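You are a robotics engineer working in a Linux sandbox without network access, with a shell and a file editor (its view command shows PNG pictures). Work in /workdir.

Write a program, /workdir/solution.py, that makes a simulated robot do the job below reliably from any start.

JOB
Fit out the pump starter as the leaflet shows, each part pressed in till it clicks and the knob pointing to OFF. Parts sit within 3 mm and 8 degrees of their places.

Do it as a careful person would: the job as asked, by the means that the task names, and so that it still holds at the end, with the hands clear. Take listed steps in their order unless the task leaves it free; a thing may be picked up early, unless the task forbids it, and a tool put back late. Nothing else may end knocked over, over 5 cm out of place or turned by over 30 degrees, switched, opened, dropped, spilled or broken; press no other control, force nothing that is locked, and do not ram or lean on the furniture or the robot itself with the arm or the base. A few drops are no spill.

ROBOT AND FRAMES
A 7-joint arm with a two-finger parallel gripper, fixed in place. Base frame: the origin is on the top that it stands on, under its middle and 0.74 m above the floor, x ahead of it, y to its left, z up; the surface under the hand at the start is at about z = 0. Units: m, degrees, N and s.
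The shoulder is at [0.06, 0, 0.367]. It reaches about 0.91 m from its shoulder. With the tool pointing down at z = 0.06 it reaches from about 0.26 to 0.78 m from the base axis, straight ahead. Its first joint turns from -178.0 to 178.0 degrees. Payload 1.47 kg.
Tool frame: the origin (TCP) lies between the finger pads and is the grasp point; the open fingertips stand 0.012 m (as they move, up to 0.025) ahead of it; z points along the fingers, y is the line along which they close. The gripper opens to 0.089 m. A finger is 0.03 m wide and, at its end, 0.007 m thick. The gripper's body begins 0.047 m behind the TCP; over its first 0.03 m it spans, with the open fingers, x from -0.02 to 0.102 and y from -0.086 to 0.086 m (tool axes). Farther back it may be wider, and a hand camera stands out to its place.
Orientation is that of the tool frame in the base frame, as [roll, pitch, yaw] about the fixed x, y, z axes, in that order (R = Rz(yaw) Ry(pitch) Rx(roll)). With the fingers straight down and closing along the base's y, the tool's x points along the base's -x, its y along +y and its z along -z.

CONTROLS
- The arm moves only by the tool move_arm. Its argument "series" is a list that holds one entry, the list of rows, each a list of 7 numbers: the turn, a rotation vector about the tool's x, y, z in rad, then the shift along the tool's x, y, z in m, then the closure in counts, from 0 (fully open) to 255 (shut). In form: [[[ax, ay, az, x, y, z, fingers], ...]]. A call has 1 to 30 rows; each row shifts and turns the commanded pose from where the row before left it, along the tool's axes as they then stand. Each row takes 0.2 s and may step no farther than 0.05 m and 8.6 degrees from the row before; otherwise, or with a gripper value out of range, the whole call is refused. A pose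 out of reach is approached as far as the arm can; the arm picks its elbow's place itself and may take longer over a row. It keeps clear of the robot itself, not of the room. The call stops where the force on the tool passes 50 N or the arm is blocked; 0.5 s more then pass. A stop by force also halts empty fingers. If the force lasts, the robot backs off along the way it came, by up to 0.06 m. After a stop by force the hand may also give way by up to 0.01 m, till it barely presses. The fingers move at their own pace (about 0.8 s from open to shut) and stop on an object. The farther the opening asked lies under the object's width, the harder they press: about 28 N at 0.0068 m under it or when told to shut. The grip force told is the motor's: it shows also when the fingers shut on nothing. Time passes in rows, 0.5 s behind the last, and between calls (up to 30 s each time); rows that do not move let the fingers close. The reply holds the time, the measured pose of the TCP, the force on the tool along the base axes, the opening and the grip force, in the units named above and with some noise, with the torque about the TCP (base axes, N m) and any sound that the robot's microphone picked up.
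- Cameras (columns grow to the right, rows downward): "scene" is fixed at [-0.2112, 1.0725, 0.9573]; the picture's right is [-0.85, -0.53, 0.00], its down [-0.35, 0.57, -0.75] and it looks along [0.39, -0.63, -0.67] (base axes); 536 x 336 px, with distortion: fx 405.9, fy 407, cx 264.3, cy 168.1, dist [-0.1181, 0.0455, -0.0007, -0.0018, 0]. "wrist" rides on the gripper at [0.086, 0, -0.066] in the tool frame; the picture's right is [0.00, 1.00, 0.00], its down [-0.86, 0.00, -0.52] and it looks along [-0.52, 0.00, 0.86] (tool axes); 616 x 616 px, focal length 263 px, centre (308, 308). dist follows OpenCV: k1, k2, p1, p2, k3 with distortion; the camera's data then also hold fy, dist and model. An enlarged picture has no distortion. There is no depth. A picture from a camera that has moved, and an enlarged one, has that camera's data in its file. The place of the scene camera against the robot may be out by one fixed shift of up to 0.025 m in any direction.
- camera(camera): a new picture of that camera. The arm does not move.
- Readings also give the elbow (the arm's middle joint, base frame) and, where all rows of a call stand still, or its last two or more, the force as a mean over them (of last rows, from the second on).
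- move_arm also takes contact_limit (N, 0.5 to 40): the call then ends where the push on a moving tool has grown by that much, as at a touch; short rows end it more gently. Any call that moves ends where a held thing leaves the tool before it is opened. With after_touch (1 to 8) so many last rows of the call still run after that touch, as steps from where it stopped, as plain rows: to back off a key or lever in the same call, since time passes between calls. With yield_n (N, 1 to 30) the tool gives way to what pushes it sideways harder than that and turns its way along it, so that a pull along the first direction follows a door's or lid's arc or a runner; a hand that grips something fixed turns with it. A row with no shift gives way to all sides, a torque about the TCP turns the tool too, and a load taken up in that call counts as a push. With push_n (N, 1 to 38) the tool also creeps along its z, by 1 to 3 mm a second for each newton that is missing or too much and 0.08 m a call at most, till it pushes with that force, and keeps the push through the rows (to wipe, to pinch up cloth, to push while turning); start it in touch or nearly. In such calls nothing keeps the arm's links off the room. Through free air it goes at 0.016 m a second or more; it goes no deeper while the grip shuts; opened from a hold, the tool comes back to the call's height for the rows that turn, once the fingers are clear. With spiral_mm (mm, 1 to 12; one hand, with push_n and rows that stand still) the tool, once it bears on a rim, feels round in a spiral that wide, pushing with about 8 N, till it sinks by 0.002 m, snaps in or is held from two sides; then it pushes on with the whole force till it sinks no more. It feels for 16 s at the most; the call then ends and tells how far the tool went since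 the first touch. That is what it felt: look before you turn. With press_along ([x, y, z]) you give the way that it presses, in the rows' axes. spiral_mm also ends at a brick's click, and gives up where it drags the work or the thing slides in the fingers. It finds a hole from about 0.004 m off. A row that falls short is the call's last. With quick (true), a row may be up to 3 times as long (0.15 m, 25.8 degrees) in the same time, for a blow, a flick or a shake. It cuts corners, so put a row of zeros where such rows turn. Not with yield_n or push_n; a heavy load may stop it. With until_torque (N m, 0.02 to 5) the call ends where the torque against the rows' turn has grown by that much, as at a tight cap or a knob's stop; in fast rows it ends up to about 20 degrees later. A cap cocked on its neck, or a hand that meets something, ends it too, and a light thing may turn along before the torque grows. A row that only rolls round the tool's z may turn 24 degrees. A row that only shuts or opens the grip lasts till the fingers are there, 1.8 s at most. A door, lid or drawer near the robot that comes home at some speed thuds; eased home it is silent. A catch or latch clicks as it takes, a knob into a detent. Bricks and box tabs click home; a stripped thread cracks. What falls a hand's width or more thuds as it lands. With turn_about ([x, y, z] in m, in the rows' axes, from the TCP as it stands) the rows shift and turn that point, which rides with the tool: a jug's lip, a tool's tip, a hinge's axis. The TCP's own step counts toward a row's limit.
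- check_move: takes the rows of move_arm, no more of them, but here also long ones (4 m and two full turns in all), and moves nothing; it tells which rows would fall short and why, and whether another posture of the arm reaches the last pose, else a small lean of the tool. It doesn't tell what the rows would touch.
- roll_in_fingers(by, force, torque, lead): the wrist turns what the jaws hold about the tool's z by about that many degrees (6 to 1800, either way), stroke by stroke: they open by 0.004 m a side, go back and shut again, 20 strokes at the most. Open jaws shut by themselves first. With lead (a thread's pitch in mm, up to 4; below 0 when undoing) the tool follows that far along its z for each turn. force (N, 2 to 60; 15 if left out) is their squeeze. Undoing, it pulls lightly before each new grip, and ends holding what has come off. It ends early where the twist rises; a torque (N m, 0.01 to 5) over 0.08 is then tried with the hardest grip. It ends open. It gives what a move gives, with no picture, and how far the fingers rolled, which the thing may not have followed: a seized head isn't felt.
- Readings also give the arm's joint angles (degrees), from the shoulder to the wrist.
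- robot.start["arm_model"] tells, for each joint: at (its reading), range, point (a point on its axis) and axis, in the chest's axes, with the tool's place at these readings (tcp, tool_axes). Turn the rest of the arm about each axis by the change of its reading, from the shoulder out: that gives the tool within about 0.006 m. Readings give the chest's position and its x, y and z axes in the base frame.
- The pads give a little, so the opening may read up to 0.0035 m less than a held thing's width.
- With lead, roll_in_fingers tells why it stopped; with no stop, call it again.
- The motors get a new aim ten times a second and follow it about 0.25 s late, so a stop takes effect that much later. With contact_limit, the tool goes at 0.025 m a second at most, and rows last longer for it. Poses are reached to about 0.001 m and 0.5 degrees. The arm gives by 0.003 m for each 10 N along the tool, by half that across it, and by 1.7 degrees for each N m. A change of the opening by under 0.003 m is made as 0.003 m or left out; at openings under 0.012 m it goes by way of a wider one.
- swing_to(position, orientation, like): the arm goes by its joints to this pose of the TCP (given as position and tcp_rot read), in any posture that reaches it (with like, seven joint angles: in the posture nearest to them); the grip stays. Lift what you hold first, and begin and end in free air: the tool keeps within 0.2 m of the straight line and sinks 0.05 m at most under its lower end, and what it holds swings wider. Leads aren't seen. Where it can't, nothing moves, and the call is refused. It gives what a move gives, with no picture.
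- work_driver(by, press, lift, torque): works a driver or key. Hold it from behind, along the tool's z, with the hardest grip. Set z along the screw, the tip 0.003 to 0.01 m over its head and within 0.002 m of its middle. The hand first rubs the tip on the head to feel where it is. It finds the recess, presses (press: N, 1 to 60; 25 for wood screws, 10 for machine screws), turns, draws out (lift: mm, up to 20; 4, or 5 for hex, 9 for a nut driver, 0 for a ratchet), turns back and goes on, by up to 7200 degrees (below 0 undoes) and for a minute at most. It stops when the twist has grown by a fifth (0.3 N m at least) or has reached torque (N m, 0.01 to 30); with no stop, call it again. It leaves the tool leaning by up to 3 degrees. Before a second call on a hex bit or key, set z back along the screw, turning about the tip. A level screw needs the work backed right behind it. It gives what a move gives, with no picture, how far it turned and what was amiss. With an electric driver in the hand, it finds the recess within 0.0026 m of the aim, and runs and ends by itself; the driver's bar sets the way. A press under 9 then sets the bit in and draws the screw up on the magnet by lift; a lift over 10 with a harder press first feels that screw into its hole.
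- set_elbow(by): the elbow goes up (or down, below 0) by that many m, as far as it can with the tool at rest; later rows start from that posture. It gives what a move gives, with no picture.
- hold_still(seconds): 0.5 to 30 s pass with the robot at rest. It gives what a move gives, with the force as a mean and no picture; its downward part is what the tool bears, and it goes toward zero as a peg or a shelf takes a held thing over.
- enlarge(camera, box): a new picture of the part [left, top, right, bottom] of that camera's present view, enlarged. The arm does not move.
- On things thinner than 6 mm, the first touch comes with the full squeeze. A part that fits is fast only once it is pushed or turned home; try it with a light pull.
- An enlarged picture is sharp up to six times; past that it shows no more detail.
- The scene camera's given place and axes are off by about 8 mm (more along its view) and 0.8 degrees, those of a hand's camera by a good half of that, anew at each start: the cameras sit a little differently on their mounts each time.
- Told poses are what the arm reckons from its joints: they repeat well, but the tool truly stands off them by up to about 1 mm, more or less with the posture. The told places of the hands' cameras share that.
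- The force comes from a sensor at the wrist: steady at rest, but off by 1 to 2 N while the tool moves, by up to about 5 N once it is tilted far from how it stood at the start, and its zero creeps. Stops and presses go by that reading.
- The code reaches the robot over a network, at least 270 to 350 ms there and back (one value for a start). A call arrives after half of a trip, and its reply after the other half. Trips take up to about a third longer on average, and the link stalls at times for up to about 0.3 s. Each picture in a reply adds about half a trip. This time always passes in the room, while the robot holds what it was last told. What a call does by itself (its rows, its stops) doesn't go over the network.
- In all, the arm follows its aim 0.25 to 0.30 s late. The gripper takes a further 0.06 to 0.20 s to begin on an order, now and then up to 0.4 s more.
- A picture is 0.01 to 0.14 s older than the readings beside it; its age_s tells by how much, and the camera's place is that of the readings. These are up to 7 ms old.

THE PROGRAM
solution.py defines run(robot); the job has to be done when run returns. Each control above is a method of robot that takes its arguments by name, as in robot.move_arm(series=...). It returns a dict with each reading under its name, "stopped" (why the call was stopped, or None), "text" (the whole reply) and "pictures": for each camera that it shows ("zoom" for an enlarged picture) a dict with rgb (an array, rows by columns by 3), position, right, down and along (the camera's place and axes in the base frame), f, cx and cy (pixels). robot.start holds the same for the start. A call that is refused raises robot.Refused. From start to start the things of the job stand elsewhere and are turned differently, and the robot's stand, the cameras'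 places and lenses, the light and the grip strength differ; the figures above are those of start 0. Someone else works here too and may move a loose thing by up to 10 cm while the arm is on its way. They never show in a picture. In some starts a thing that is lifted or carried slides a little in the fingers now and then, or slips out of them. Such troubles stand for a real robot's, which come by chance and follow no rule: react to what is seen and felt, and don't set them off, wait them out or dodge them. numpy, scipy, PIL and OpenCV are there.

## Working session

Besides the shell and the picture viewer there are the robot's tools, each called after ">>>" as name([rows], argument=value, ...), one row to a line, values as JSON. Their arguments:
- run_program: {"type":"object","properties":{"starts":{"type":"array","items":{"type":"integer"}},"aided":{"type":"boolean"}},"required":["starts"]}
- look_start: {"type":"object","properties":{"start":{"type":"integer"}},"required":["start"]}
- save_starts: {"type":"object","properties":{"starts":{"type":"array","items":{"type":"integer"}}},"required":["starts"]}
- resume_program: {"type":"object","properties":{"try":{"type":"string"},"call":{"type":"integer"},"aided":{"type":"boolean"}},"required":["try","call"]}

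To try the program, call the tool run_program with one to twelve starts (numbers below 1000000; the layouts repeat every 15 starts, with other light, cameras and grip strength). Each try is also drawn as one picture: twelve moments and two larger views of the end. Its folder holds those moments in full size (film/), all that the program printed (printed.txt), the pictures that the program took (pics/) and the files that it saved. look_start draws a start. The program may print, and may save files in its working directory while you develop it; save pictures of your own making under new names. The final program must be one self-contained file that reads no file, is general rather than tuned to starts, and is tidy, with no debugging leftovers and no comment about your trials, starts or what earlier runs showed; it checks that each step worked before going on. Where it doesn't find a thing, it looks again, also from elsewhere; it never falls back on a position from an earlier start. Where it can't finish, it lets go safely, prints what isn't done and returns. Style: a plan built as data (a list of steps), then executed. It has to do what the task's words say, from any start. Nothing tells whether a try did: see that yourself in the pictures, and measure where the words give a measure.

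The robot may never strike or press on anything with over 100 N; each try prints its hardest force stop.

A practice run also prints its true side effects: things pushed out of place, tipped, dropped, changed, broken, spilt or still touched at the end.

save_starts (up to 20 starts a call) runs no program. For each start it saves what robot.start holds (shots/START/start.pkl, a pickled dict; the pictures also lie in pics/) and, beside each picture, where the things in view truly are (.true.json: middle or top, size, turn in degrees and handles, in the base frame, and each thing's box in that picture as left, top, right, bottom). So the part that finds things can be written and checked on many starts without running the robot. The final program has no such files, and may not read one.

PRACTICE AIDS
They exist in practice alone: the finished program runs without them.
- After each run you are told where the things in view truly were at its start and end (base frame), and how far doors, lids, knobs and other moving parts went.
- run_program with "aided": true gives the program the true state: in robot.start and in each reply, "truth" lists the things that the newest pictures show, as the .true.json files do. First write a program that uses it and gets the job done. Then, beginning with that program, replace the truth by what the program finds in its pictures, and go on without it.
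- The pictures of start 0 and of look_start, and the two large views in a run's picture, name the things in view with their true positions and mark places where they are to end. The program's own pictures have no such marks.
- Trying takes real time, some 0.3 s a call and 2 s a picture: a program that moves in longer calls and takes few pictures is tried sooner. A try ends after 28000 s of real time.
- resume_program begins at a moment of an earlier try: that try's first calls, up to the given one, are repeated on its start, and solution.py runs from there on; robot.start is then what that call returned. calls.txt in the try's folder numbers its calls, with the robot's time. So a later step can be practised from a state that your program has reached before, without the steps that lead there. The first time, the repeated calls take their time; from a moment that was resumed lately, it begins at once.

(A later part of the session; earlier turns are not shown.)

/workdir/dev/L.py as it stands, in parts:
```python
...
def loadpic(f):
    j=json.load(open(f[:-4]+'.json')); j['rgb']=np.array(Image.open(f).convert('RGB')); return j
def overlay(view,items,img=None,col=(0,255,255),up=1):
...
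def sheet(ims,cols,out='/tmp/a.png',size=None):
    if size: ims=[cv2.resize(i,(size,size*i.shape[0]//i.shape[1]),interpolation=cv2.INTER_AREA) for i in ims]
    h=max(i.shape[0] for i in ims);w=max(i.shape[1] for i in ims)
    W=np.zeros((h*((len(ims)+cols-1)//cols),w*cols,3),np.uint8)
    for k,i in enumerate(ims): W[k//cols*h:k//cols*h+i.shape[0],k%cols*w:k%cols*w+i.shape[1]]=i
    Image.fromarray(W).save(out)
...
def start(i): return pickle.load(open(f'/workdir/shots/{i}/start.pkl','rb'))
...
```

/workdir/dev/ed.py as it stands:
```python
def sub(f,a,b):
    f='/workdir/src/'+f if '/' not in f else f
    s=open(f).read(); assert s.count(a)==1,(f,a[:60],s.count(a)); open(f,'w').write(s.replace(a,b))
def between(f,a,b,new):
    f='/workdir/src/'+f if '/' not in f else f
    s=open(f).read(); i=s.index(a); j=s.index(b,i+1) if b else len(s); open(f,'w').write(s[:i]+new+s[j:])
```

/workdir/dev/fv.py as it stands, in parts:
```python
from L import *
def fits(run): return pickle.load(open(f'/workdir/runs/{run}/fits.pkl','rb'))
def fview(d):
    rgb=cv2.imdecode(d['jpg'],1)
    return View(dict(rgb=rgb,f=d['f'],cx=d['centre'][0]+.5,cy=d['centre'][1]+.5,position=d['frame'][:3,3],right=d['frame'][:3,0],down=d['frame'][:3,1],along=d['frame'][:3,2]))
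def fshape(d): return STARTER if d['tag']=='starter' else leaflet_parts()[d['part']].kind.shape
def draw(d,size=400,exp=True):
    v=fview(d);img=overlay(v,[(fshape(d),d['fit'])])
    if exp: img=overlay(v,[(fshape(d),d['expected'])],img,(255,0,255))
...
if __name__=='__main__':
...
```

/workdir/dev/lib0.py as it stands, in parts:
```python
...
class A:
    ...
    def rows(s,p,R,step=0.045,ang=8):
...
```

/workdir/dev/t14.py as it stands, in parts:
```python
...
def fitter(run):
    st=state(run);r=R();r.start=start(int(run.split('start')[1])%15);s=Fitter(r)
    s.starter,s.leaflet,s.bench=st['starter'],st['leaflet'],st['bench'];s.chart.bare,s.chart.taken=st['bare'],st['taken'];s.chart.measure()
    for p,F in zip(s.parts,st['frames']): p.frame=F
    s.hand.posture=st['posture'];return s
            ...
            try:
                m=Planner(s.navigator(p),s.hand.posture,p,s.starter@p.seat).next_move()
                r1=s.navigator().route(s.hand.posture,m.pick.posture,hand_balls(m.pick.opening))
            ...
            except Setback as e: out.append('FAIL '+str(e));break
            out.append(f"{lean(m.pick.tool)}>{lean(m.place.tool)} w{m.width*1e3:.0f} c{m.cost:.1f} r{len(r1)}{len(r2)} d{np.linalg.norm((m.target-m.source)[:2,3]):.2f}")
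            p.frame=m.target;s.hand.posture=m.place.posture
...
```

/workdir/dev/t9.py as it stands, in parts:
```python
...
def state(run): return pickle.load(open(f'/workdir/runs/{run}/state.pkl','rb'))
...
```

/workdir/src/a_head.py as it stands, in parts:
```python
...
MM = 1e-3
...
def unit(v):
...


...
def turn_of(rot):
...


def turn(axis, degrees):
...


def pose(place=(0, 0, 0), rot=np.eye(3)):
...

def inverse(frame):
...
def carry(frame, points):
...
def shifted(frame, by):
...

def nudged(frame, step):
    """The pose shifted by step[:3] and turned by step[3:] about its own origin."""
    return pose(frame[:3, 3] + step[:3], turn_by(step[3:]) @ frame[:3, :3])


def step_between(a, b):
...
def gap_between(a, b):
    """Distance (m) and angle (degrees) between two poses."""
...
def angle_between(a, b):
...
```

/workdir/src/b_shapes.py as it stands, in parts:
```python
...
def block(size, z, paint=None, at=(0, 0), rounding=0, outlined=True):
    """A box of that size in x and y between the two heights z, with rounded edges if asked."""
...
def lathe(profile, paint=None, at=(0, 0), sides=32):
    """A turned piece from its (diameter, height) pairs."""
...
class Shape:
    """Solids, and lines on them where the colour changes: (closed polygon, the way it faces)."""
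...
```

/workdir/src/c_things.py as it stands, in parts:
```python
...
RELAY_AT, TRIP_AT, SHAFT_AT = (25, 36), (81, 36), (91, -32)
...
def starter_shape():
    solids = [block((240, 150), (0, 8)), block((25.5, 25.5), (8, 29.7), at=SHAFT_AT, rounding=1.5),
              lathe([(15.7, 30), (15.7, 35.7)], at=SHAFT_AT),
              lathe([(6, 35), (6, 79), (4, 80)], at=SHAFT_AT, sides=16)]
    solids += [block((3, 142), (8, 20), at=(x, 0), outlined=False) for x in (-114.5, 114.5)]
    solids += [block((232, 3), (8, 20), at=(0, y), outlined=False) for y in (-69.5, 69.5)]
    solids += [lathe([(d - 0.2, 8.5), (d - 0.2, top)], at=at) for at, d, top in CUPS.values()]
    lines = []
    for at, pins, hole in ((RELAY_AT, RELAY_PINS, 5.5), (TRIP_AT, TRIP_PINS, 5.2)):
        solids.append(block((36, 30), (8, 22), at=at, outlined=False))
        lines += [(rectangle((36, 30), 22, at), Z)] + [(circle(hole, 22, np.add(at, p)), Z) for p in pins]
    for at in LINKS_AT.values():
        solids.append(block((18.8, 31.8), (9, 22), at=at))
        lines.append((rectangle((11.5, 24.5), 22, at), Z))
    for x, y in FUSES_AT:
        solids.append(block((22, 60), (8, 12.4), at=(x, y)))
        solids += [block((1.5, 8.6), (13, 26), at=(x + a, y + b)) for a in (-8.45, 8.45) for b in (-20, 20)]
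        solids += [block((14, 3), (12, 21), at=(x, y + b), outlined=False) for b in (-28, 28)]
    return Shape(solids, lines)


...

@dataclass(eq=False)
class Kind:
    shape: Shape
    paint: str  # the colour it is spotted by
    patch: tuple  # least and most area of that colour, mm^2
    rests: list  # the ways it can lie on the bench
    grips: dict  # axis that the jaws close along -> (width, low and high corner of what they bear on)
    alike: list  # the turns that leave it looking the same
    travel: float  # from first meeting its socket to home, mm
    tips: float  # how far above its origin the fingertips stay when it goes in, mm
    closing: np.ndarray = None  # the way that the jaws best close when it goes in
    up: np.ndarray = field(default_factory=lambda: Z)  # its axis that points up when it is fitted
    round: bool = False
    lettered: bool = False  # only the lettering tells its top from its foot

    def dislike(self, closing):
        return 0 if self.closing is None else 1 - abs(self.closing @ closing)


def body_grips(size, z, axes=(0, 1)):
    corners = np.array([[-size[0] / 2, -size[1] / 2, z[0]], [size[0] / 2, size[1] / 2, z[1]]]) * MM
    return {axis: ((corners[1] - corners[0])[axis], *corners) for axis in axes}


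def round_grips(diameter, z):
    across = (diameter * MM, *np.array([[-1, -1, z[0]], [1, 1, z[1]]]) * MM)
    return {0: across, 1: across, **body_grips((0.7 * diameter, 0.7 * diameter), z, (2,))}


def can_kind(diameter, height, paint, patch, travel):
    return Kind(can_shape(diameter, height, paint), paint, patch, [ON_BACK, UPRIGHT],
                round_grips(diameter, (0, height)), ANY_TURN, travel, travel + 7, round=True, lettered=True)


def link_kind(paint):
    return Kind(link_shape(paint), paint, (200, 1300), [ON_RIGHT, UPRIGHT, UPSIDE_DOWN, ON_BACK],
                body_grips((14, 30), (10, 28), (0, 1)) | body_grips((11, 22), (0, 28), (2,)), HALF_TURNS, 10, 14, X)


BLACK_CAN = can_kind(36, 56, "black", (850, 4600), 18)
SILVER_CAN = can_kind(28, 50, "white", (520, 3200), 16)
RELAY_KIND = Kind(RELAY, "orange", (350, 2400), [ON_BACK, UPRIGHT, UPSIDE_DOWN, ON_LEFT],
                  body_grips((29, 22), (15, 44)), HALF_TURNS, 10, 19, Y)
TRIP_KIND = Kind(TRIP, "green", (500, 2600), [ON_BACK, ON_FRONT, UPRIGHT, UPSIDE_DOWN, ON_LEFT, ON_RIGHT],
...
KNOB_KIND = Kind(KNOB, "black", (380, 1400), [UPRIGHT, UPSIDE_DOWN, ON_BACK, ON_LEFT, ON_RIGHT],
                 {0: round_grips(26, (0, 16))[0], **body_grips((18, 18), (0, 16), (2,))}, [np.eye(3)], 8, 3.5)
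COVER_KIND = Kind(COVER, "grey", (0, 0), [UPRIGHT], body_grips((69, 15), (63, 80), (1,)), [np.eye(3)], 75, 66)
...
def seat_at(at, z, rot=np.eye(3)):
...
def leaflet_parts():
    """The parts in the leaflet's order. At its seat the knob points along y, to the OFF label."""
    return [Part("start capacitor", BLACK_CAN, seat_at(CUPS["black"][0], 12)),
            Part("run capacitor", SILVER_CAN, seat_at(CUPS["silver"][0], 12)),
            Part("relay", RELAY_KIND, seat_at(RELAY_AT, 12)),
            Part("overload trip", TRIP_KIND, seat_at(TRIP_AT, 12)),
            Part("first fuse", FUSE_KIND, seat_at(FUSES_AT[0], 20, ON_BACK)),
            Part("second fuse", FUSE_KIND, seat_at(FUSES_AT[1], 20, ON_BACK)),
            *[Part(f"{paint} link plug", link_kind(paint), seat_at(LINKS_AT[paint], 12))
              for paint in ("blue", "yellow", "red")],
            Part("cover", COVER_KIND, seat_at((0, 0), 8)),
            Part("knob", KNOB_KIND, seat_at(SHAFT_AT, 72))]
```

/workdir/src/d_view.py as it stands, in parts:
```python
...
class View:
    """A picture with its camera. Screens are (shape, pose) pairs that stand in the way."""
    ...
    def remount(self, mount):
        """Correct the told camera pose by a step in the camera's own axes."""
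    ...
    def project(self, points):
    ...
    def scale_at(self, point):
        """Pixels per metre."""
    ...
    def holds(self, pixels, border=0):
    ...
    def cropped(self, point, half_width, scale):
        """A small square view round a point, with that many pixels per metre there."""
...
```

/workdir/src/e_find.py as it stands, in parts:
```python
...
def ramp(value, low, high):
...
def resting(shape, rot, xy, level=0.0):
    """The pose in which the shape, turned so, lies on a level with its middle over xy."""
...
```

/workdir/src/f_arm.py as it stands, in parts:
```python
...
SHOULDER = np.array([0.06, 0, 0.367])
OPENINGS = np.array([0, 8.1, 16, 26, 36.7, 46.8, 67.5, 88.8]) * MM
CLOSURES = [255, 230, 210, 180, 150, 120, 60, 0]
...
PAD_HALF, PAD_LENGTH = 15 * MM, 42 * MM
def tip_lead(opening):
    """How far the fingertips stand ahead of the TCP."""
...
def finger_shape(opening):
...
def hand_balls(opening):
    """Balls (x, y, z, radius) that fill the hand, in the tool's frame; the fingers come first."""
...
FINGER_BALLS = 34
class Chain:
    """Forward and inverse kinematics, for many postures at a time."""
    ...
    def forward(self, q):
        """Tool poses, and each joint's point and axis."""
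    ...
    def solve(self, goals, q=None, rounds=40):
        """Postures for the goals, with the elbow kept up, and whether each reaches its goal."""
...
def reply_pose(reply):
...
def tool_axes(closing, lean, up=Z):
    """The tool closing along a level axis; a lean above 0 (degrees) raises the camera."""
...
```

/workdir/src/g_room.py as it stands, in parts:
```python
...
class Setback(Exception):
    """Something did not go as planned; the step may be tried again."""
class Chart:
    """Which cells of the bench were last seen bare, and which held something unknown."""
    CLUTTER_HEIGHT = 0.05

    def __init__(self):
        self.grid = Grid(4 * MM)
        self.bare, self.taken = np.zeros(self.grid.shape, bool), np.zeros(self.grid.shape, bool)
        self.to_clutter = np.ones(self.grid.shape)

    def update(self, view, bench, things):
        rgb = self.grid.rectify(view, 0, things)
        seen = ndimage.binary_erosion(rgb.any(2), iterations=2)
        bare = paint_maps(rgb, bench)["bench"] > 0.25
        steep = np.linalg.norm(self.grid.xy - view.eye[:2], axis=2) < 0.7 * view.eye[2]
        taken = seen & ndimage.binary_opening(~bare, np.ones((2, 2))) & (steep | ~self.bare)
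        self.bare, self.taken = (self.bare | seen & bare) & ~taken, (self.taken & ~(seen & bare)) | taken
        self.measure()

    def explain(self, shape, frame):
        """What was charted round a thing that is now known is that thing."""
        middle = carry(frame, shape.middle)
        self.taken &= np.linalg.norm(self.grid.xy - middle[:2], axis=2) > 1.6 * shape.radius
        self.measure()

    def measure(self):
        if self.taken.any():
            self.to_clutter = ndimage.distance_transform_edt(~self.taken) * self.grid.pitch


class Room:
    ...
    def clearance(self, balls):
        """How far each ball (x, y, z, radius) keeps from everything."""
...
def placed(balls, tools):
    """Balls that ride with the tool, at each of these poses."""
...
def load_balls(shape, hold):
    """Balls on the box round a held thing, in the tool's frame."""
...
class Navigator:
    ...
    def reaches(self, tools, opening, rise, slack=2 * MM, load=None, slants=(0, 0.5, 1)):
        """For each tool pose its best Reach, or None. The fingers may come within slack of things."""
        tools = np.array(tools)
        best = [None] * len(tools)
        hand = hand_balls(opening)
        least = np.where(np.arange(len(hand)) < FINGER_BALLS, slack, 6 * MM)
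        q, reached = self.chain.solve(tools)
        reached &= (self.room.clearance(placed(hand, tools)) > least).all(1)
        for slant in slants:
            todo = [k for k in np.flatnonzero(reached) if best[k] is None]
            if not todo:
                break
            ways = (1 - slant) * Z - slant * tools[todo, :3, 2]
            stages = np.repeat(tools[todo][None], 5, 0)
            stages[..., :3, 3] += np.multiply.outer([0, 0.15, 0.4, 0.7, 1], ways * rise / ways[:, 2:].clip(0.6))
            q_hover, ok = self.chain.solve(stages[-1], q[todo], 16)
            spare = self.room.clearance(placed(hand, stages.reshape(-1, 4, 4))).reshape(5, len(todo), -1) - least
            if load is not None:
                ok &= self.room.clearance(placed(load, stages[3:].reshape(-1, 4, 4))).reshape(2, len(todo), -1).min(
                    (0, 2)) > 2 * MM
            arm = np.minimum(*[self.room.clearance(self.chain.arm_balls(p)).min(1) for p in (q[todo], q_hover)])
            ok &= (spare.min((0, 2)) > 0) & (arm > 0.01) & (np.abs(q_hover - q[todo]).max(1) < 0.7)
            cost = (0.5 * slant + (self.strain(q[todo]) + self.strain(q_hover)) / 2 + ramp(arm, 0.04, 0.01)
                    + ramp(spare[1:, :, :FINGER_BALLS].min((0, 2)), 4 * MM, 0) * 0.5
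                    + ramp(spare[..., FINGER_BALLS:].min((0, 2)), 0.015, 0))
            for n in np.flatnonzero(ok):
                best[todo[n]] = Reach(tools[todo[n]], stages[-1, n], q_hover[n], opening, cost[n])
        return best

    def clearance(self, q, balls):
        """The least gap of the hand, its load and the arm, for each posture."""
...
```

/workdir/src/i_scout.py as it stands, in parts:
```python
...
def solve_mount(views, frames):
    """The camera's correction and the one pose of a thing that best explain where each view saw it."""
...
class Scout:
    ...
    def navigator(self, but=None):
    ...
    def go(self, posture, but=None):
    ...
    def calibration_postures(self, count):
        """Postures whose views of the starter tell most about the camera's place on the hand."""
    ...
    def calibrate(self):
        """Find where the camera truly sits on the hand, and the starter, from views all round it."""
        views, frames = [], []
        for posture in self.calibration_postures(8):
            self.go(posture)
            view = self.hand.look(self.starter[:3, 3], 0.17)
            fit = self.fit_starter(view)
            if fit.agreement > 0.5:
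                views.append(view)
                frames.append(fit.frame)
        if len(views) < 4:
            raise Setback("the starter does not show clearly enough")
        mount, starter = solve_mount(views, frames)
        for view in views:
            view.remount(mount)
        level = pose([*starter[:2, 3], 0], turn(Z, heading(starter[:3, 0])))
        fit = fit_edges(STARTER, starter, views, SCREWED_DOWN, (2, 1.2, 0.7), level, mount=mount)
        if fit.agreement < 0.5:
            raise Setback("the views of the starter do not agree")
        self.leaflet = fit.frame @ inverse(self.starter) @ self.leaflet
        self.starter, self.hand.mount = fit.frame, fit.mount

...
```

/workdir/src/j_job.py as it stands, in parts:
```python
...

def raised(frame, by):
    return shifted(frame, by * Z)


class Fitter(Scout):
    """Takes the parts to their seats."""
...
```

View /tmp/a.png

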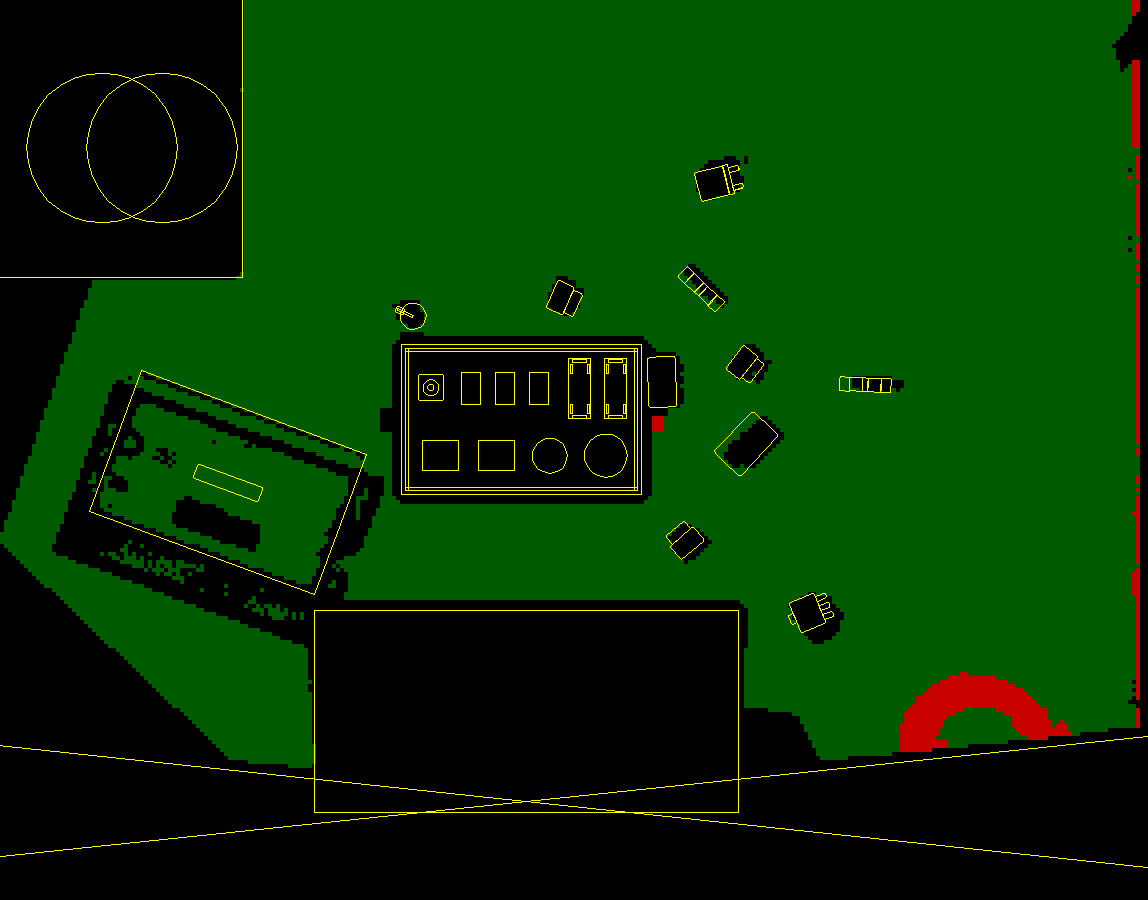

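```bash
cd /workdir; cat > src/h_hand.py <<'EOF'
# ---------------------------------------------------------------------------------------------
# The robot
# ---------------------------------------------------------------------------------------------

class Hand:
    """The robot's controls in terms of poses, with its latest readings.

    Rows count from the commanded pose, which is kept in aim; tool is the measured one.
    """
    GIVE = 0.5 * MM  # how far the aim is moved for each newton of sideways force

    def __init__(self, robot):
        self.robot, self.chain = robot, Chain(robot.start)
        self.closure, self.clicks = 0, 0
        self.mount, self.offset = np.zeros(6), np.zeros(3)
        self.note(robot.start)
        self.aim = self.tool
        self.lens = View(robot.start["pictures"]["wrist"])
        self.camera = inverse(self.tool) @ self.lens.told

    def note(self, reply):
        self.tool, self.posture = reply_pose(reply), np.radians(reply["joint angles"])
        self.opening, self.force = reply["gripper_width"], np.array(reply["force"])
        self.stopped = reply["stopped"]
        self.clicks += any(line.startswith("heard") and ("snap" in line or "click" in line)
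                           for line in reply["text"].lower().splitlines())

    def call(self, control, **arguments):
        self.note(getattr(self.robot, control)(**arguments))

    def run_rows(self, rows, **options):
        """Whether the rows ran to their end."""
        for k in range(0, len(rows), 30):
            self.call("move_arm", series=[[[*map(float, row), self.closure] for row in rows[k:k + 30]]], **options)
            if self.stopped:
                self.aim = self.tool
                return False
        return True

    def command(self, goal, pace, **options):
        """Take the aim straight to a pose in rows of that length; whether nothing stopped the tool."""
        far, angle = gap_between(self.aim, goal)
        count, step = int(max(far / pace, angle / 5)) + 1, step_between(self.aim, goal)
        poses = [nudged(self.aim, step * k / count) for k in range(count + 1)]
        steps = [inverse(a) @ b for a, b in zip(poses, poses[1:])]
        self.aim = goal
        return self.run_rows([[*turn_of(s[:3, :3]), *s[:3, 3]] for s in steps], **options)

    def glide(self, goal, pace=0.015, **options):
        """A command that ends in free air, where the tool shows what the aim truly is."""
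        done = self.command(goal, pace, **options)
        far, angle = gap_between(self.aim, self.tool)
        self.aim = nudged(self.aim, step_between(self.aim, self.tool) * (0.5 if far < 1.5 * MM and angle < 1 else 1))
        return done

    def settle(self, goal, within=0.4 * MM):
        """Go to a nearby pose and take out what is left of the way, as seen from above."""
        for k in range(4):
            if k:
                self.glide(raised(goal, 2.5 * MM), 0.005)
            self.glide(goal, 0.005)
            if np.linalg.norm((self.tool - goal)[:2, 3]) < within and gap_between(self.tool, goal)[1] < 0.6:
                return

    def push(self, depth, force):
        """Press on by a step, giving way to the sideways share of the force on the tool."""
        sideways = unit(force[:2]) * np.clip(np.linalg.norm(force[:2]) - 0.6, 0, 6)
        return self.command(shifted(self.aim, [*self.GIVE * sideways, -depth]), 0.005)

    def relax(self):
        """Stop pressing: take the aim back to where the tool is."""
        self.command(self.tool, 0.005)

    def swing(self, posture):
        """Go by the joints to a posture, in legs short enough to keep to the planned path."""
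        count = int(np.abs(posture - self.posture).max() / math.radians(50)) + 1
        legs = np.linspace(self.posture, posture, count + 1)[1:]
        for q, tool in zip(legs, self.chain.forward(legs)[0]):
            try:
                self.call("swing_to", position=tool[:3, 3].tolist(), like=np.degrees(q).tolist(),
                          orientation=Rotation.from_matrix(tool[:3, :3]).as_euler("xyz", degrees=True).tolist())
                self.aim = self.tool
            except self.robot.Refused:
                self.glide(tool, 0.03)
            if self.stopped or gap_between(self.tool, tool)[0] > 0.02:
                raise Setback(f"the arm stopped on its way ({self.stopped})")

    def set_fingers(self, opening):
        self.closure = int(round(np.interp(opening, OPENINGS, CLOSURES)))
        self.run_rows([np.zeros(6)])

    def lens_at(self, tool):
        """A view for working out what the hand camera would see with the tool there."""
        self.lens.told = tool @ self.camera
        self.lens.remount(self.mount)
        return self.lens

    def look(self, point=None, half_width=0.0, screens=()):
        """The hand camera's view, enlarged round a point if one is given."""
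        if point is None:
            picture = self.robot.camera(camera="wrist")["pictures"]["wrist"]
        else:
            lens = self.lens_at(self.tool)
            half = int(np.clip(half_width * lens.scale_at(point), 52, lens.size.min() / 2))
            u, v = np.clip(lens.project(point), half, lens.size - half).astype(int).tolist()
            box = [u - half, v - half, u + half, v + half]
            picture = self.robot.enlarge(camera="wrist", box=box)["pictures"]["zoom"]
        view = View({**picture, "position": picture["position"] - self.offset}, self.mount)
        view.tool = view.told @ inverse(self.camera)
        view.screens = [(finger_shape(self.opening), view.tool), *screens]
        return view

    def reconcile(self, tools, views):
        """Find the fixed shift between the told places of the camera and those of the tool."""
        slopes = np.vstack([np.c_[tool[:3, :3], np.eye(3)] for tool in tools] + [0.2 * np.eye(6)[3:]])
        misses = [(view.told - tool @ self.camera)[:3, 3] for tool, view in zip(tools, views)]
        step = np.linalg.lstsq(slopes, np.r_[np.ravel(misses), 0, 0, 0], rcond=None)[0]
        self.camera, self.offset = shifted(self.camera, step[:3]), self.offset + step[3:]
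        for view in views:
            view.told = shifted(view.told, -step[3:])


EOF
cd dev; python3 - <<'EOF'
from ed import *
sub('a_head.py','''def nudged(frame''','''def raised(frame, by):
    return shifted(frame, by * Z)


def nudged(frame''')
sub('i_scout.py','''        views, frames = [], []
        for posture in self.calibration_postures(8):
            self.go(posture)
''','''        tools, views, frames = [], [], []
        for posture in self.calibration_postures(8):
            self.go(posture)
            self.hand.call("hold_still", seconds=0.5)
''')
sub('i_scout.py','''                views.append(view)
''','''                tools.append(self.hand.tool)
                views.append(view)
''')
sub('i_scout.py','''        mount, starter = solve_mount(views, frames)
''','''        self.hand.reconcile(tools, views)
        mount, starter = solve_mount(views, frames)
''')
sub('c_things.py','''    lines = []
    for at, pins''','''    for x in (-132, 132):
        solids += [block((24, 26), (0, 4), at=(x, 0), outlined=False), block((9, 9), (4, 7), at=(x, 0), outlined=False)]
    lines = []
    for at, pins''')
sub('g_room.py','CLUTTER_HEIGHT = 0.05','CLUTTER_HEIGHT = 0.06')
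EOF
cat > t21.py <<'EOF'
from fv import *
from t9 import state
import glob
st=state('010_start1');B=st['starter'];ims=[]
for f in sorted(glob.glob('/workdir/runs/010_start1/pics/*zoom.png'))[:8]+['/workdir/runs/010_start1/pics/433_zoom.png']:
    v=View(loadpic(f),st['mount'])
    for x in (-132,132):
        p=carry(B,[x*MM,0,0])
        if v.holds(v.project(p),20):
            S=Shape([block((24, 26), (0, 4), at=(x, 0)), lathe([(9,4),(9, 7)], at=(x, 0))]);c=v.cropped(p,0.025,6000.0);ims.append(overlay(c,[(S,B)]))
sheet(ims[-12:],6)
EOF
python3 t21.py
```

```text
(no output)
```

View /tmp/a.png

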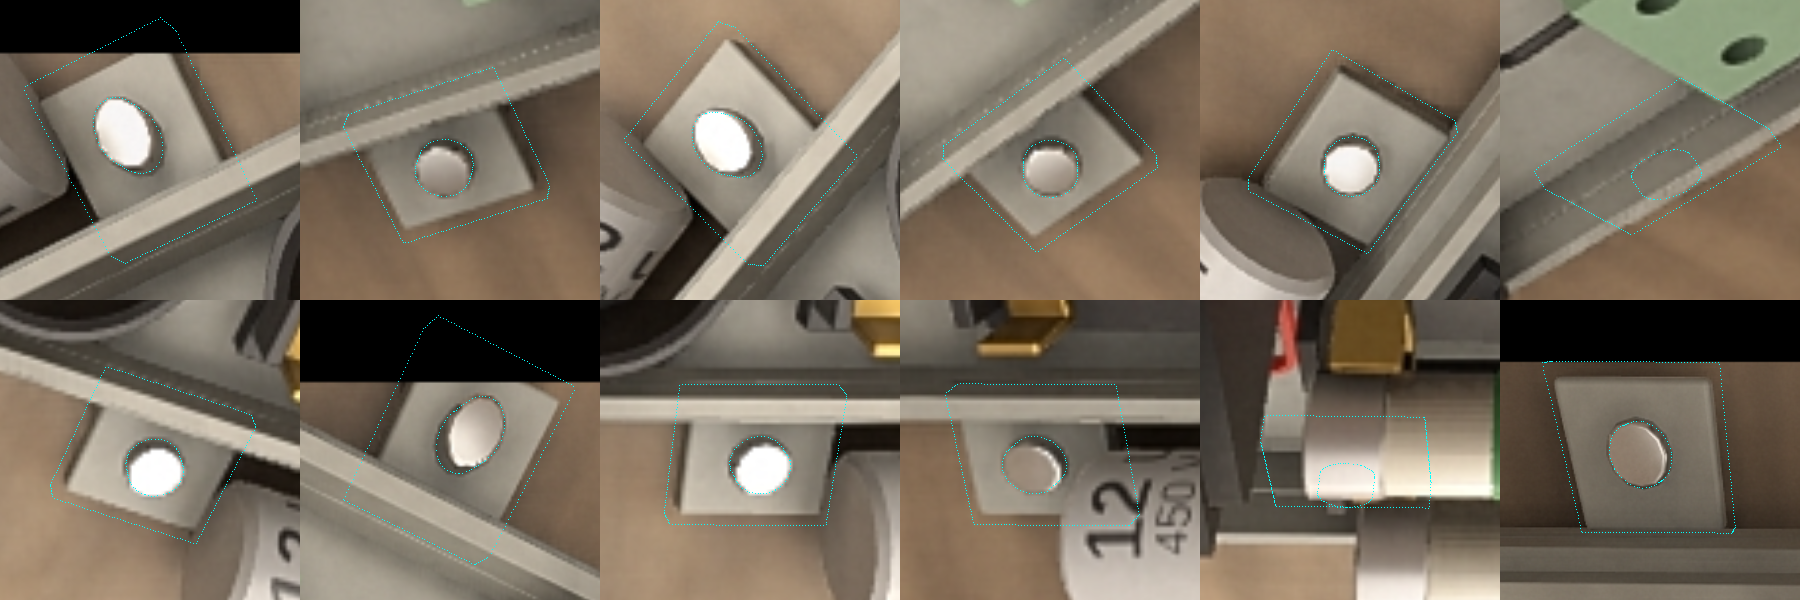

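```bash
cd /workdir/dev; python3 - <<'EOF'
from ed import *
sub('c_things.py','''    for x in (-132, 132):
        solids += [block((24, 26), (0, 4), at=(x, 0), outlined=False), block((9, 9), (4, 7), at=(x, 0), outlined=False)]
''','''    solids += [block(size, z, at=(x, 0), outlined=False)
               for x in (-132, 132) for size, z in (((22, 23), (0, 4)), ((9, 9), (4, 7)))]
''')
sub('c_things.py','''    round: bool = False
''','''    twists: tuple = (0,)  # turns of a grip about that axis (degrees) that hold it as well
    round: bool = False
''')
sub('c_things.py','''**body_grips((18, 18), (0, 16), (2,))}, [np.eye(3)], 8, 3.5)''','''**body_grips((18, 18), (0, 16), (2,))}, [np.eye(3)], 8, 3.5,
                 twists=(0, -20, 20, -40, 40))''')
sub('c_things.py','''body_grips((29, 22), (15, 44)), HALF''','''body_grips((29, 22), (15, 44)) | body_grips((21, 15), (0, 44), (2,)), HALF''')
sub('c_things.py','seat_at((0, 0), 8)','seat_at((0, 0), 14)')
sub('c_things.py','seat_at(SHAFT_AT, 72)','seat_at(SHAFT_AT, 77)')
sub('g_room.py','''        q, reached = self.chain.solve(tools)
        reached &= (self.room.clearance(placed(hand, tools)) > least).all(1)
''','''        q, reached = np.zeros((len(tools), 7)), (self.room.clearance(placed(hand, tools)) > least).all(1)
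        if reached.any():
            q[reached], reached[reached.copy()] = self.chain.solve(tools[reached])
''')
between('g_room.py','@dataclass\nclass Move:',None,'''@dataclass
class Grip:
    """A way of taking a part; hold is the part's pose in the tool's frame once the jaws are shut."""
    source: np.ndarray
    hold: np.ndarray
    width: float
    pick: Reach
    cost: float


@dataclass
class Move:
    """A grip, and the pose in which the part is to be left."""
    grip: Grip
    target: np.ndarray
    place: Reach
    cost: float
    to_seat: bool = False


def face_points(kind, axis):
    """Points on the plane midway between the two faces that the jaws bear on."""
    _, low, high = kind.grips[axis]
    marks = [[0] if k == axis else np.linspace(-0.45, 0.45, 9) * (high - low)[k] for k in range(3)]
    return np.array(list(itertools.product(*marks))) + (low + high) / 2


def pad_cover(points, width):
    """The share of such points, given in the tool's frame, that the pads cover."""
    tip, x, z = tip_lead(width), points[..., 0], points[..., 2]
    depth = np.minimum(PAD_HALF - np.abs(x), np.minimum(tip - z, z - tip + PAD_LENGTH))
    return ramp(depth, 0, 4 * MM).mean(-1) * (depth.max(-1) > 3 * MM)


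def best_hold(kind, axis, rot, floors):
    """Where the pads bear best on a part when the tool is turned by rot in the part's frame.

    floors are (direction, height) pairs that the fingertips must stay above. Gives the part's
    pose in the tool's frame and the share of the part's face that is covered.
    """
    width, face = kind.grips[axis][0], face_points(kind, axis)
    tip, middle = tip_lead(width), face.mean(0)
    places = np.array(list(itertools.product(np.arange(-16, 17), [0], np.arange(-10, 44, 0.5)))) * MM
    ok = places[:, 2] + ((kind.shape.corners - middle) @ rot)[:, 2].min() > -0.036
    for (up, height), side in itertools.product(floors, (-PAD_HALF, PAD_HALF)):
        ok &= (middle + ([side, 0, tip] - places) @ rot.T) @ up >= height
    if not ok.any():
        return np.eye(4), 0.0
    places = places[ok]
    cover = pad_cover(places[:, None] + (face - middle) @ rot, width)
    k = (cover - 12 * np.abs(places[:, 0]) - 3 * np.abs(places[:, 2] - tip + 0.015) - (cover == 0)).argmax()
    return pose(places[k] - rot.T @ middle, rot.T), cover[k]


def nearest_axis(v):
    k = np.abs(v).argmax()
    return np.eye(3)[k] * np.sign(v[k])


TIP_FLOOR = 2.3 * MM


def bench_floor(kind, up, lift=0.0):
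    return up, (kind.shape.corners @ up).min() + TIP_FLOOR + lift


def level_closings(kind, up):
    return [(axis, sign * np.eye(3)[axis]) for axis in kind.grips if abs(up[axis]) < 0.5 for sign in (1, -1)]


class Planner:
    """Chooses the next move for a part, in a room that holds everything else."""
    GAP, SEAT_GAP, RISE = 0.014, 0.008, 0.05
    SKEWS = ([(0, 0)], [(0, -15), (0, 15), (-12, 0), (12, 0)],  # degrees out of level, and round the upright
             [*itertools.product((-15, 15), (-15, 15)), (0, -28), (0, 28), (-24, 0), (24, 0)],
             [*itertools.product((-20, 20), (-28, 28)), (0, -38), (0, 38), (-40, 0), (40, 0)])

    def __init__(self, navigator, posture, kind, frame, seat):
        self.navigator, self.posture, self.kind, self.frame, self.seat = navigator, posture, kind, frame, seat
        self.up = nearest_axis(frame[2, :3])
        self.upright = self.up @ kind.up > 0.5

    def next_move(self):
        """To the seat if it stands upright, else stand it up; failing that, to a roomier place."""
        move = self.seat_move() if self.upright else self.bench_move(self.tipping_grips())
        return move or self.move_aside()

    def move_aside(self):
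        move = self.bench_move([(grip, self.up) for grip in self.loose_grips()], aside=True)
        if not move:
            raise Setback("there is no way to take it")
        return move

    def is_handy(self, frame):
        """Whether the part, left in that pose, could be taken a step further."""
        there = Planner(self.navigator, self.posture, self.kind, frame, self.seat)
        return bool(there.seat_move() if there.upright else there.tipping_grips())

    def picks(self, tools, width):
        found = self.navigator.reaches(tools, width + self.GAP, self.RISE)
        return found if any(found) else self.navigator.reaches(tools, width + self.SEAT_GAP, self.RISE, 1 * MM)

    def travel(self, pick, place):
        return 0.12 * np.abs(pick.posture - self.posture).max() + 0.2 * np.abs(place.posture - pick.posture).max()

    def seat_move(self):
        kind, moves = self.kind, []
        sources = [f for f in (self.frame @ pose(rot=a) for a in kind.alike) if f[2, :3] @ kind.up > 0.9]
        for leans in ((0,), (-12, 12), (-25, 25)):
            for (axis, closing), lean, twist in itertools.product(level_closings(kind, kind.up), leans, kind.twists):
                width = kind.grips[axis][0]
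                hold, cover = best_hold(kind, axis, tool_axes(closing, lean, kind.up), [(kind.up, kind.tips * MM)])
                hold = hold @ pose(rot=turn(kind.up, twist))
                place = self.navigator.reaches([self.seat @ inverse(hold)], width + self.SEAT_GAP,
                                               kind.travel * MM + 0.025, 0.2 * MM, slants=(0,))[0]
                if not place or not cover:
                    continue
                for source, pick in zip(sources, self.picks([s @ inverse(hold) for s in sources], width)):
                    if pick:
                        grip = Grip(source, hold, width, pick, pick.cost + kind.dislike(closing) + abs(twist) / 100)
                        moves.append(Move(grip, self.seat, place, grip.cost + place.cost + self.travel(pick, place), True))
            best = min(moves, key=lambda m: m.cost, default=None)
            if best and (best.cost < 2.5 or leans[0]):
                break
        return best

    def tipping_grips(self):
        """Ways of taking the part so that a quarter turn of the hand raises its top: (grip, new upward axis)."""
        kind, grips = self.kind, []
        for (axis, closing), tip in itertools.product(level_closings(kind, self.up), (-90, 90)):
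            new_up, width = nearest_axis(turn(closing, -tip) @ self.up), kind.grips[axis][0]
            if (new_up - self.up) @ kind.up < 0.5:
                continue
            floors = [bench_floor(kind, self.up), bench_floor(kind, new_up)]
            holds = [best_hold(kind, axis, tool_axes(closing, lean, self.up), floors)
                     for lean in range(-45, 71, 5) if -45 <= lean + tip <= 70]
            picks = self.picks([self.frame @ inverse(hold) for hold, _ in holds], width)
            grips += [(Grip(self.frame, hold, width, pick, pick.cost + 0.5 * (1 - cover)), new_up)
                      for (hold, cover), pick in zip(holds, picks) if pick and cover]
        return grips

    def loose_grips(self):
        """Ways of taking the part just to carry it. Jaws that come askew turn it as they shut."""
        kind, grips, plain = self.kind, [], {}
        for (axis, closing), lean, lift in itertools.product(level_closings(kind, self.up), range(-45, 61, 15),
                                                             (0, 6 * MM)):
            hold, cover = best_hold(kind, axis, tool_axes(closing, lean, self.up), [bench_floor(kind, self.up, lift)])
            across = hold[:3, :3] @ np.cross(self.up, closing)
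            plain.setdefault(axis, []).extend(shifted(hold, across * s * MM) for s in (0, -9, 9) if cover)
        for skews in self.SKEWS:
            for axis, skew in itertools.product(plain, skews):
                grips += self.skewed_grips(axis, plain[axis], *skew)
            if min((grip.cost for grip in grips), default=np.inf) < 2.2:
                break
        return grips

    def skewed_grips(self, axis, holds, tilt, twist):
        face, width = face_points(self.kind, axis), self.kind.grips[axis][0]
        middle, across = face.mean(0), np.cross(self.up, np.eye(3)[axis])
        rot = turn(self.up, twist) @ turn(across, tilt)
        skew = pose(middle - rot @ middle, rot)
        span = np.ptp(carry(inverse(skew), face)[:, axis]) + width * rot[axis, axis] if tilt or twist else width
        span = max(min(span, width + 0.02), width)
        if span + self.SEAT_GAP > OPENINGS[-1] or not holds:
            return []
        tools = np.array([self.frame @ skew @ inverse(hold) for hold in holds])
        tips = placed(hand_balls(span + self.GAP)[:FINGER_BALLS], tools)
        tools[:, 2, 3] += np.maximum(TIP_FLOOR - MM - (tips[..., 2] - tips[..., 3]).min(1), 0)
        shut = [inverse(tool) @ self.frame @ skew for tool in tools]
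        shut = [shifted(hold, -Y * carry(hold, middle)[1]) for hold in shut]
        covers = [pad_cover(carry(hold, face), width) for hold in shut]
        return [Grip(self.frame, hold, width, pick, pick.cost + 1.5 * (1 - cover) + (abs(tilt) + abs(twist)) / 40
                     + angle_between(tool[:3, 2], -Z) / 60)
                for tool, hold, cover, pick in zip(tools, shut, covers, self.picks(tools, span)) if pick and cover > 0.2]

    def free_spots(self, elsewhere):
        """Bare places on the bench where the hand can come straight down, the handiest first."""
        room, shape = self.navigator.room, self.kind.shape
        grid, here = room.chart.grid, carry(self.frame, shape.middle)[:2]
        bare = room.chart.bare | (np.linalg.norm(grid.xy - here, axis=2) < 2.2 * shape.radius) & ~room.chart.taken
        spots, edge = grid.xy[::4, ::4], ndimage.distance_transform_edt(bare)[::4, ::4] * grid.pitch
        out, away = (np.linalg.norm(spots - at, axis=2) for at in (SHOULDER[:2], here))
        good = (edge > shape.radius + 0.01) & (out > 0.26) & (out < 0.62) & (away >= 0.05 * elsewhere)
        spots, edge, away = spots[good], edge[good], away[good]
        headroom = room.clearance(np.pad(spots, ((0, 0), (0, 2)))[:, None] + [[0, 0, 0.1, 0], [0, 0, 0.2, 0]]).min(1)
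        cost = (2 * away + np.linalg.norm(spots - self.seat[:2, 3], axis=1)
                + ramp(edge, shape.radius + 0.04, shape.radius) + ramp(headroom, 0.1, 0.085))
        chosen = []
        for k in np.argsort(cost):
            if len(chosen) < 12 and headroom[k] > 0.085 and all(np.linalg.norm(spots[k] - s) > 0.06 for s, _ in chosen):
                chosen.append((spots[k], cost[k]))
        return chosen

    def bench_move(self, grips, aside=False):
        """The best of these grips with a place on the bench. A part put aside has to be handy there."""
        shape, moves = self.kind.shape, []
        spots = self.free_spots(aside) if grips else []
        for grip, up in sorted(grips, key=lambda g: g[0].cost)[:8] if spots else ():
            if moves and grip.cost > min(m.cost for m in moves) - 0.5:
                break
            level = np.array([np.roll(up, 1), np.cross(up, np.roll(up, 1)), up])
            options = [(resting(shape, turn(Z, a) @ level, spot), extra)
                       for spot, extra in spots for a in range(0, 360, 30)]
            places = self.navigator.reaches([target @ inverse(grip.hold) for target, _ in options],
                                            grip.width + self.GAP, self.RISE, load=load_balls(shape, grip.hold),
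                                            slants=(0,))
            moves += [Move(grip, target, place, grip.cost + extra + place.cost + self.travel(grip.pick, place))
                      for (target, extra), place in zip(options, places) if place]
        moves.sort(key=lambda m: m.cost)
        handy = (m for m in moves[:60:3] if not aside or self.is_handy(m.target))
        return next(handy, moves[0] if moves else None)


''')
s=open('t14.py').read()
s=s.replace("Planner(s.navigator(p),s.hand.posture,p,s.starter@p.seat)","Planner(s.navigator(p),s.hand.posture,p.kind,p.frame,s.starter@p.seat)").replace("m.pick","m.grip.pick").replace("m.width","m.grip.width").replace("m.hold","m.grip.hold").replace("m.source","m.grip.source")
s=s.replace('''w{m.grip.width*1e3:.0f} c''','''w{m.grip.width*1e3:.0f} k{gap_between(m.grip.pick.tool@m.grip.hold,m.grip.source)[1]:.0f} c''')
s=s.replace("s.chart.measure()","s.chart.explain(Shape([block((200,100),(0,1))]),s.starter)")
open('t14.py','w').write(s)
EOF
python3 t14.py 010_start1 009_start0
```

```text
010_start1
   start capa 55>-35 w36 k0 c2.1 r13 d0.26 | 0>0 w36 k0 c0.2 r21 d0.24 t1.8
   run capaci 0>-0 w50 k0 c1.2 r21 d0.16 | 50>-40 w28 k0 c1.6 r32 d0.03 | 0>0 w28 k0 c0.2 r22 d0.24 t1.9
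   relay      55>-35 w29 k0 c1.5 r33 d0.03 | 0>0 w22 k0 c0.3 r22 d0.35 t1.0
   overload t 15>15 w32 k12 c3.5 r21 d0.39 | 55>-35 w32 k0 c1.5 r23 d0.02 | 0>-0 w26 k0 c0.5 r23 d0.38 t3.3
   first fuse 0>-0 w14 k0 c0.8 r21 d0.13 t0.2
   second fus 12>12 w14 k0 c0.7 r12 d0.29 t0.4
   blue link  -0>0 w28 k0 c1.6 r31 d0.29 | 0>0 w28 k0 c1.0 r11 d0.13 | -30>60 w30 k0 c1.4 r11 d0.01 | 0>-0 w30 k0 c1.2 r31 d0.23 t3.6
   yellow lin 55>-35 w30 k0 c2.0 r23 d0.13 | 0>-0 w14 k0 c0.3 r11 d0.29 t1.3
   red link p -30>60 w30 k0 c3.1 r24 d0.09 | 0>0 w14 k0 c0.5 r21 d0.18 t1.6
   cover      0>0 w15 k0 c0.3 r12 d0.30 t0.2
   knob       0>-0 w26 k0 c3.3 r22 d0.07 t1.4
009_start0
   start capa -25>65 w36 k0 c1.2 r33 d0.03 | 0>-0 w36 k0 c0.3 r31 d0.20 t1.4
   run capaci 60>-30 w28 k0 c2.5 r34 d0.19 | 0>-0 w28 k0 c0.2 r22 d0.18 t1.8
   relay      -20>70 w29 k0 c2.9 r24 d0.02 | 0>0 w22 k0 c0.6 r43 d0.41 t1.1
   overload t -30>60 w32 k0 c1.4 r21 d0.02 | 0>-0 w26 k0 c1.2 r33 d0.31 t1.6
   first fuse -0>-0 w14 k0 c0.8 r21 d0.29 t0.2
   second fus 0>-0 w14 k0 c2.3 r11 d0.11 t0.2
   yellow lin 15>15 w30 k0 c2.7 r31 d0.06 | -25>65 w30 k0 c2.4 r14 d0.02 | -12>-12 w14 k0 c0.8 r33 d0.26 t2.1
   red link p -14>-15 w30 k12 c3.6 r11 d0.17 | -30>60 w30 k0 c3.6 r25 d0.05 | 0>-0 w14 k0 c1.5 r31 d0.21 t4.5
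   cover      -14>-15 w15 k24 c2.9 r31 d0.06 | -12>-12 w15 k0 c2.1 r13 d0.25 t5.7
   knob       12>12 w26 k0 c3.9 r12 d0.12 t1.1
```

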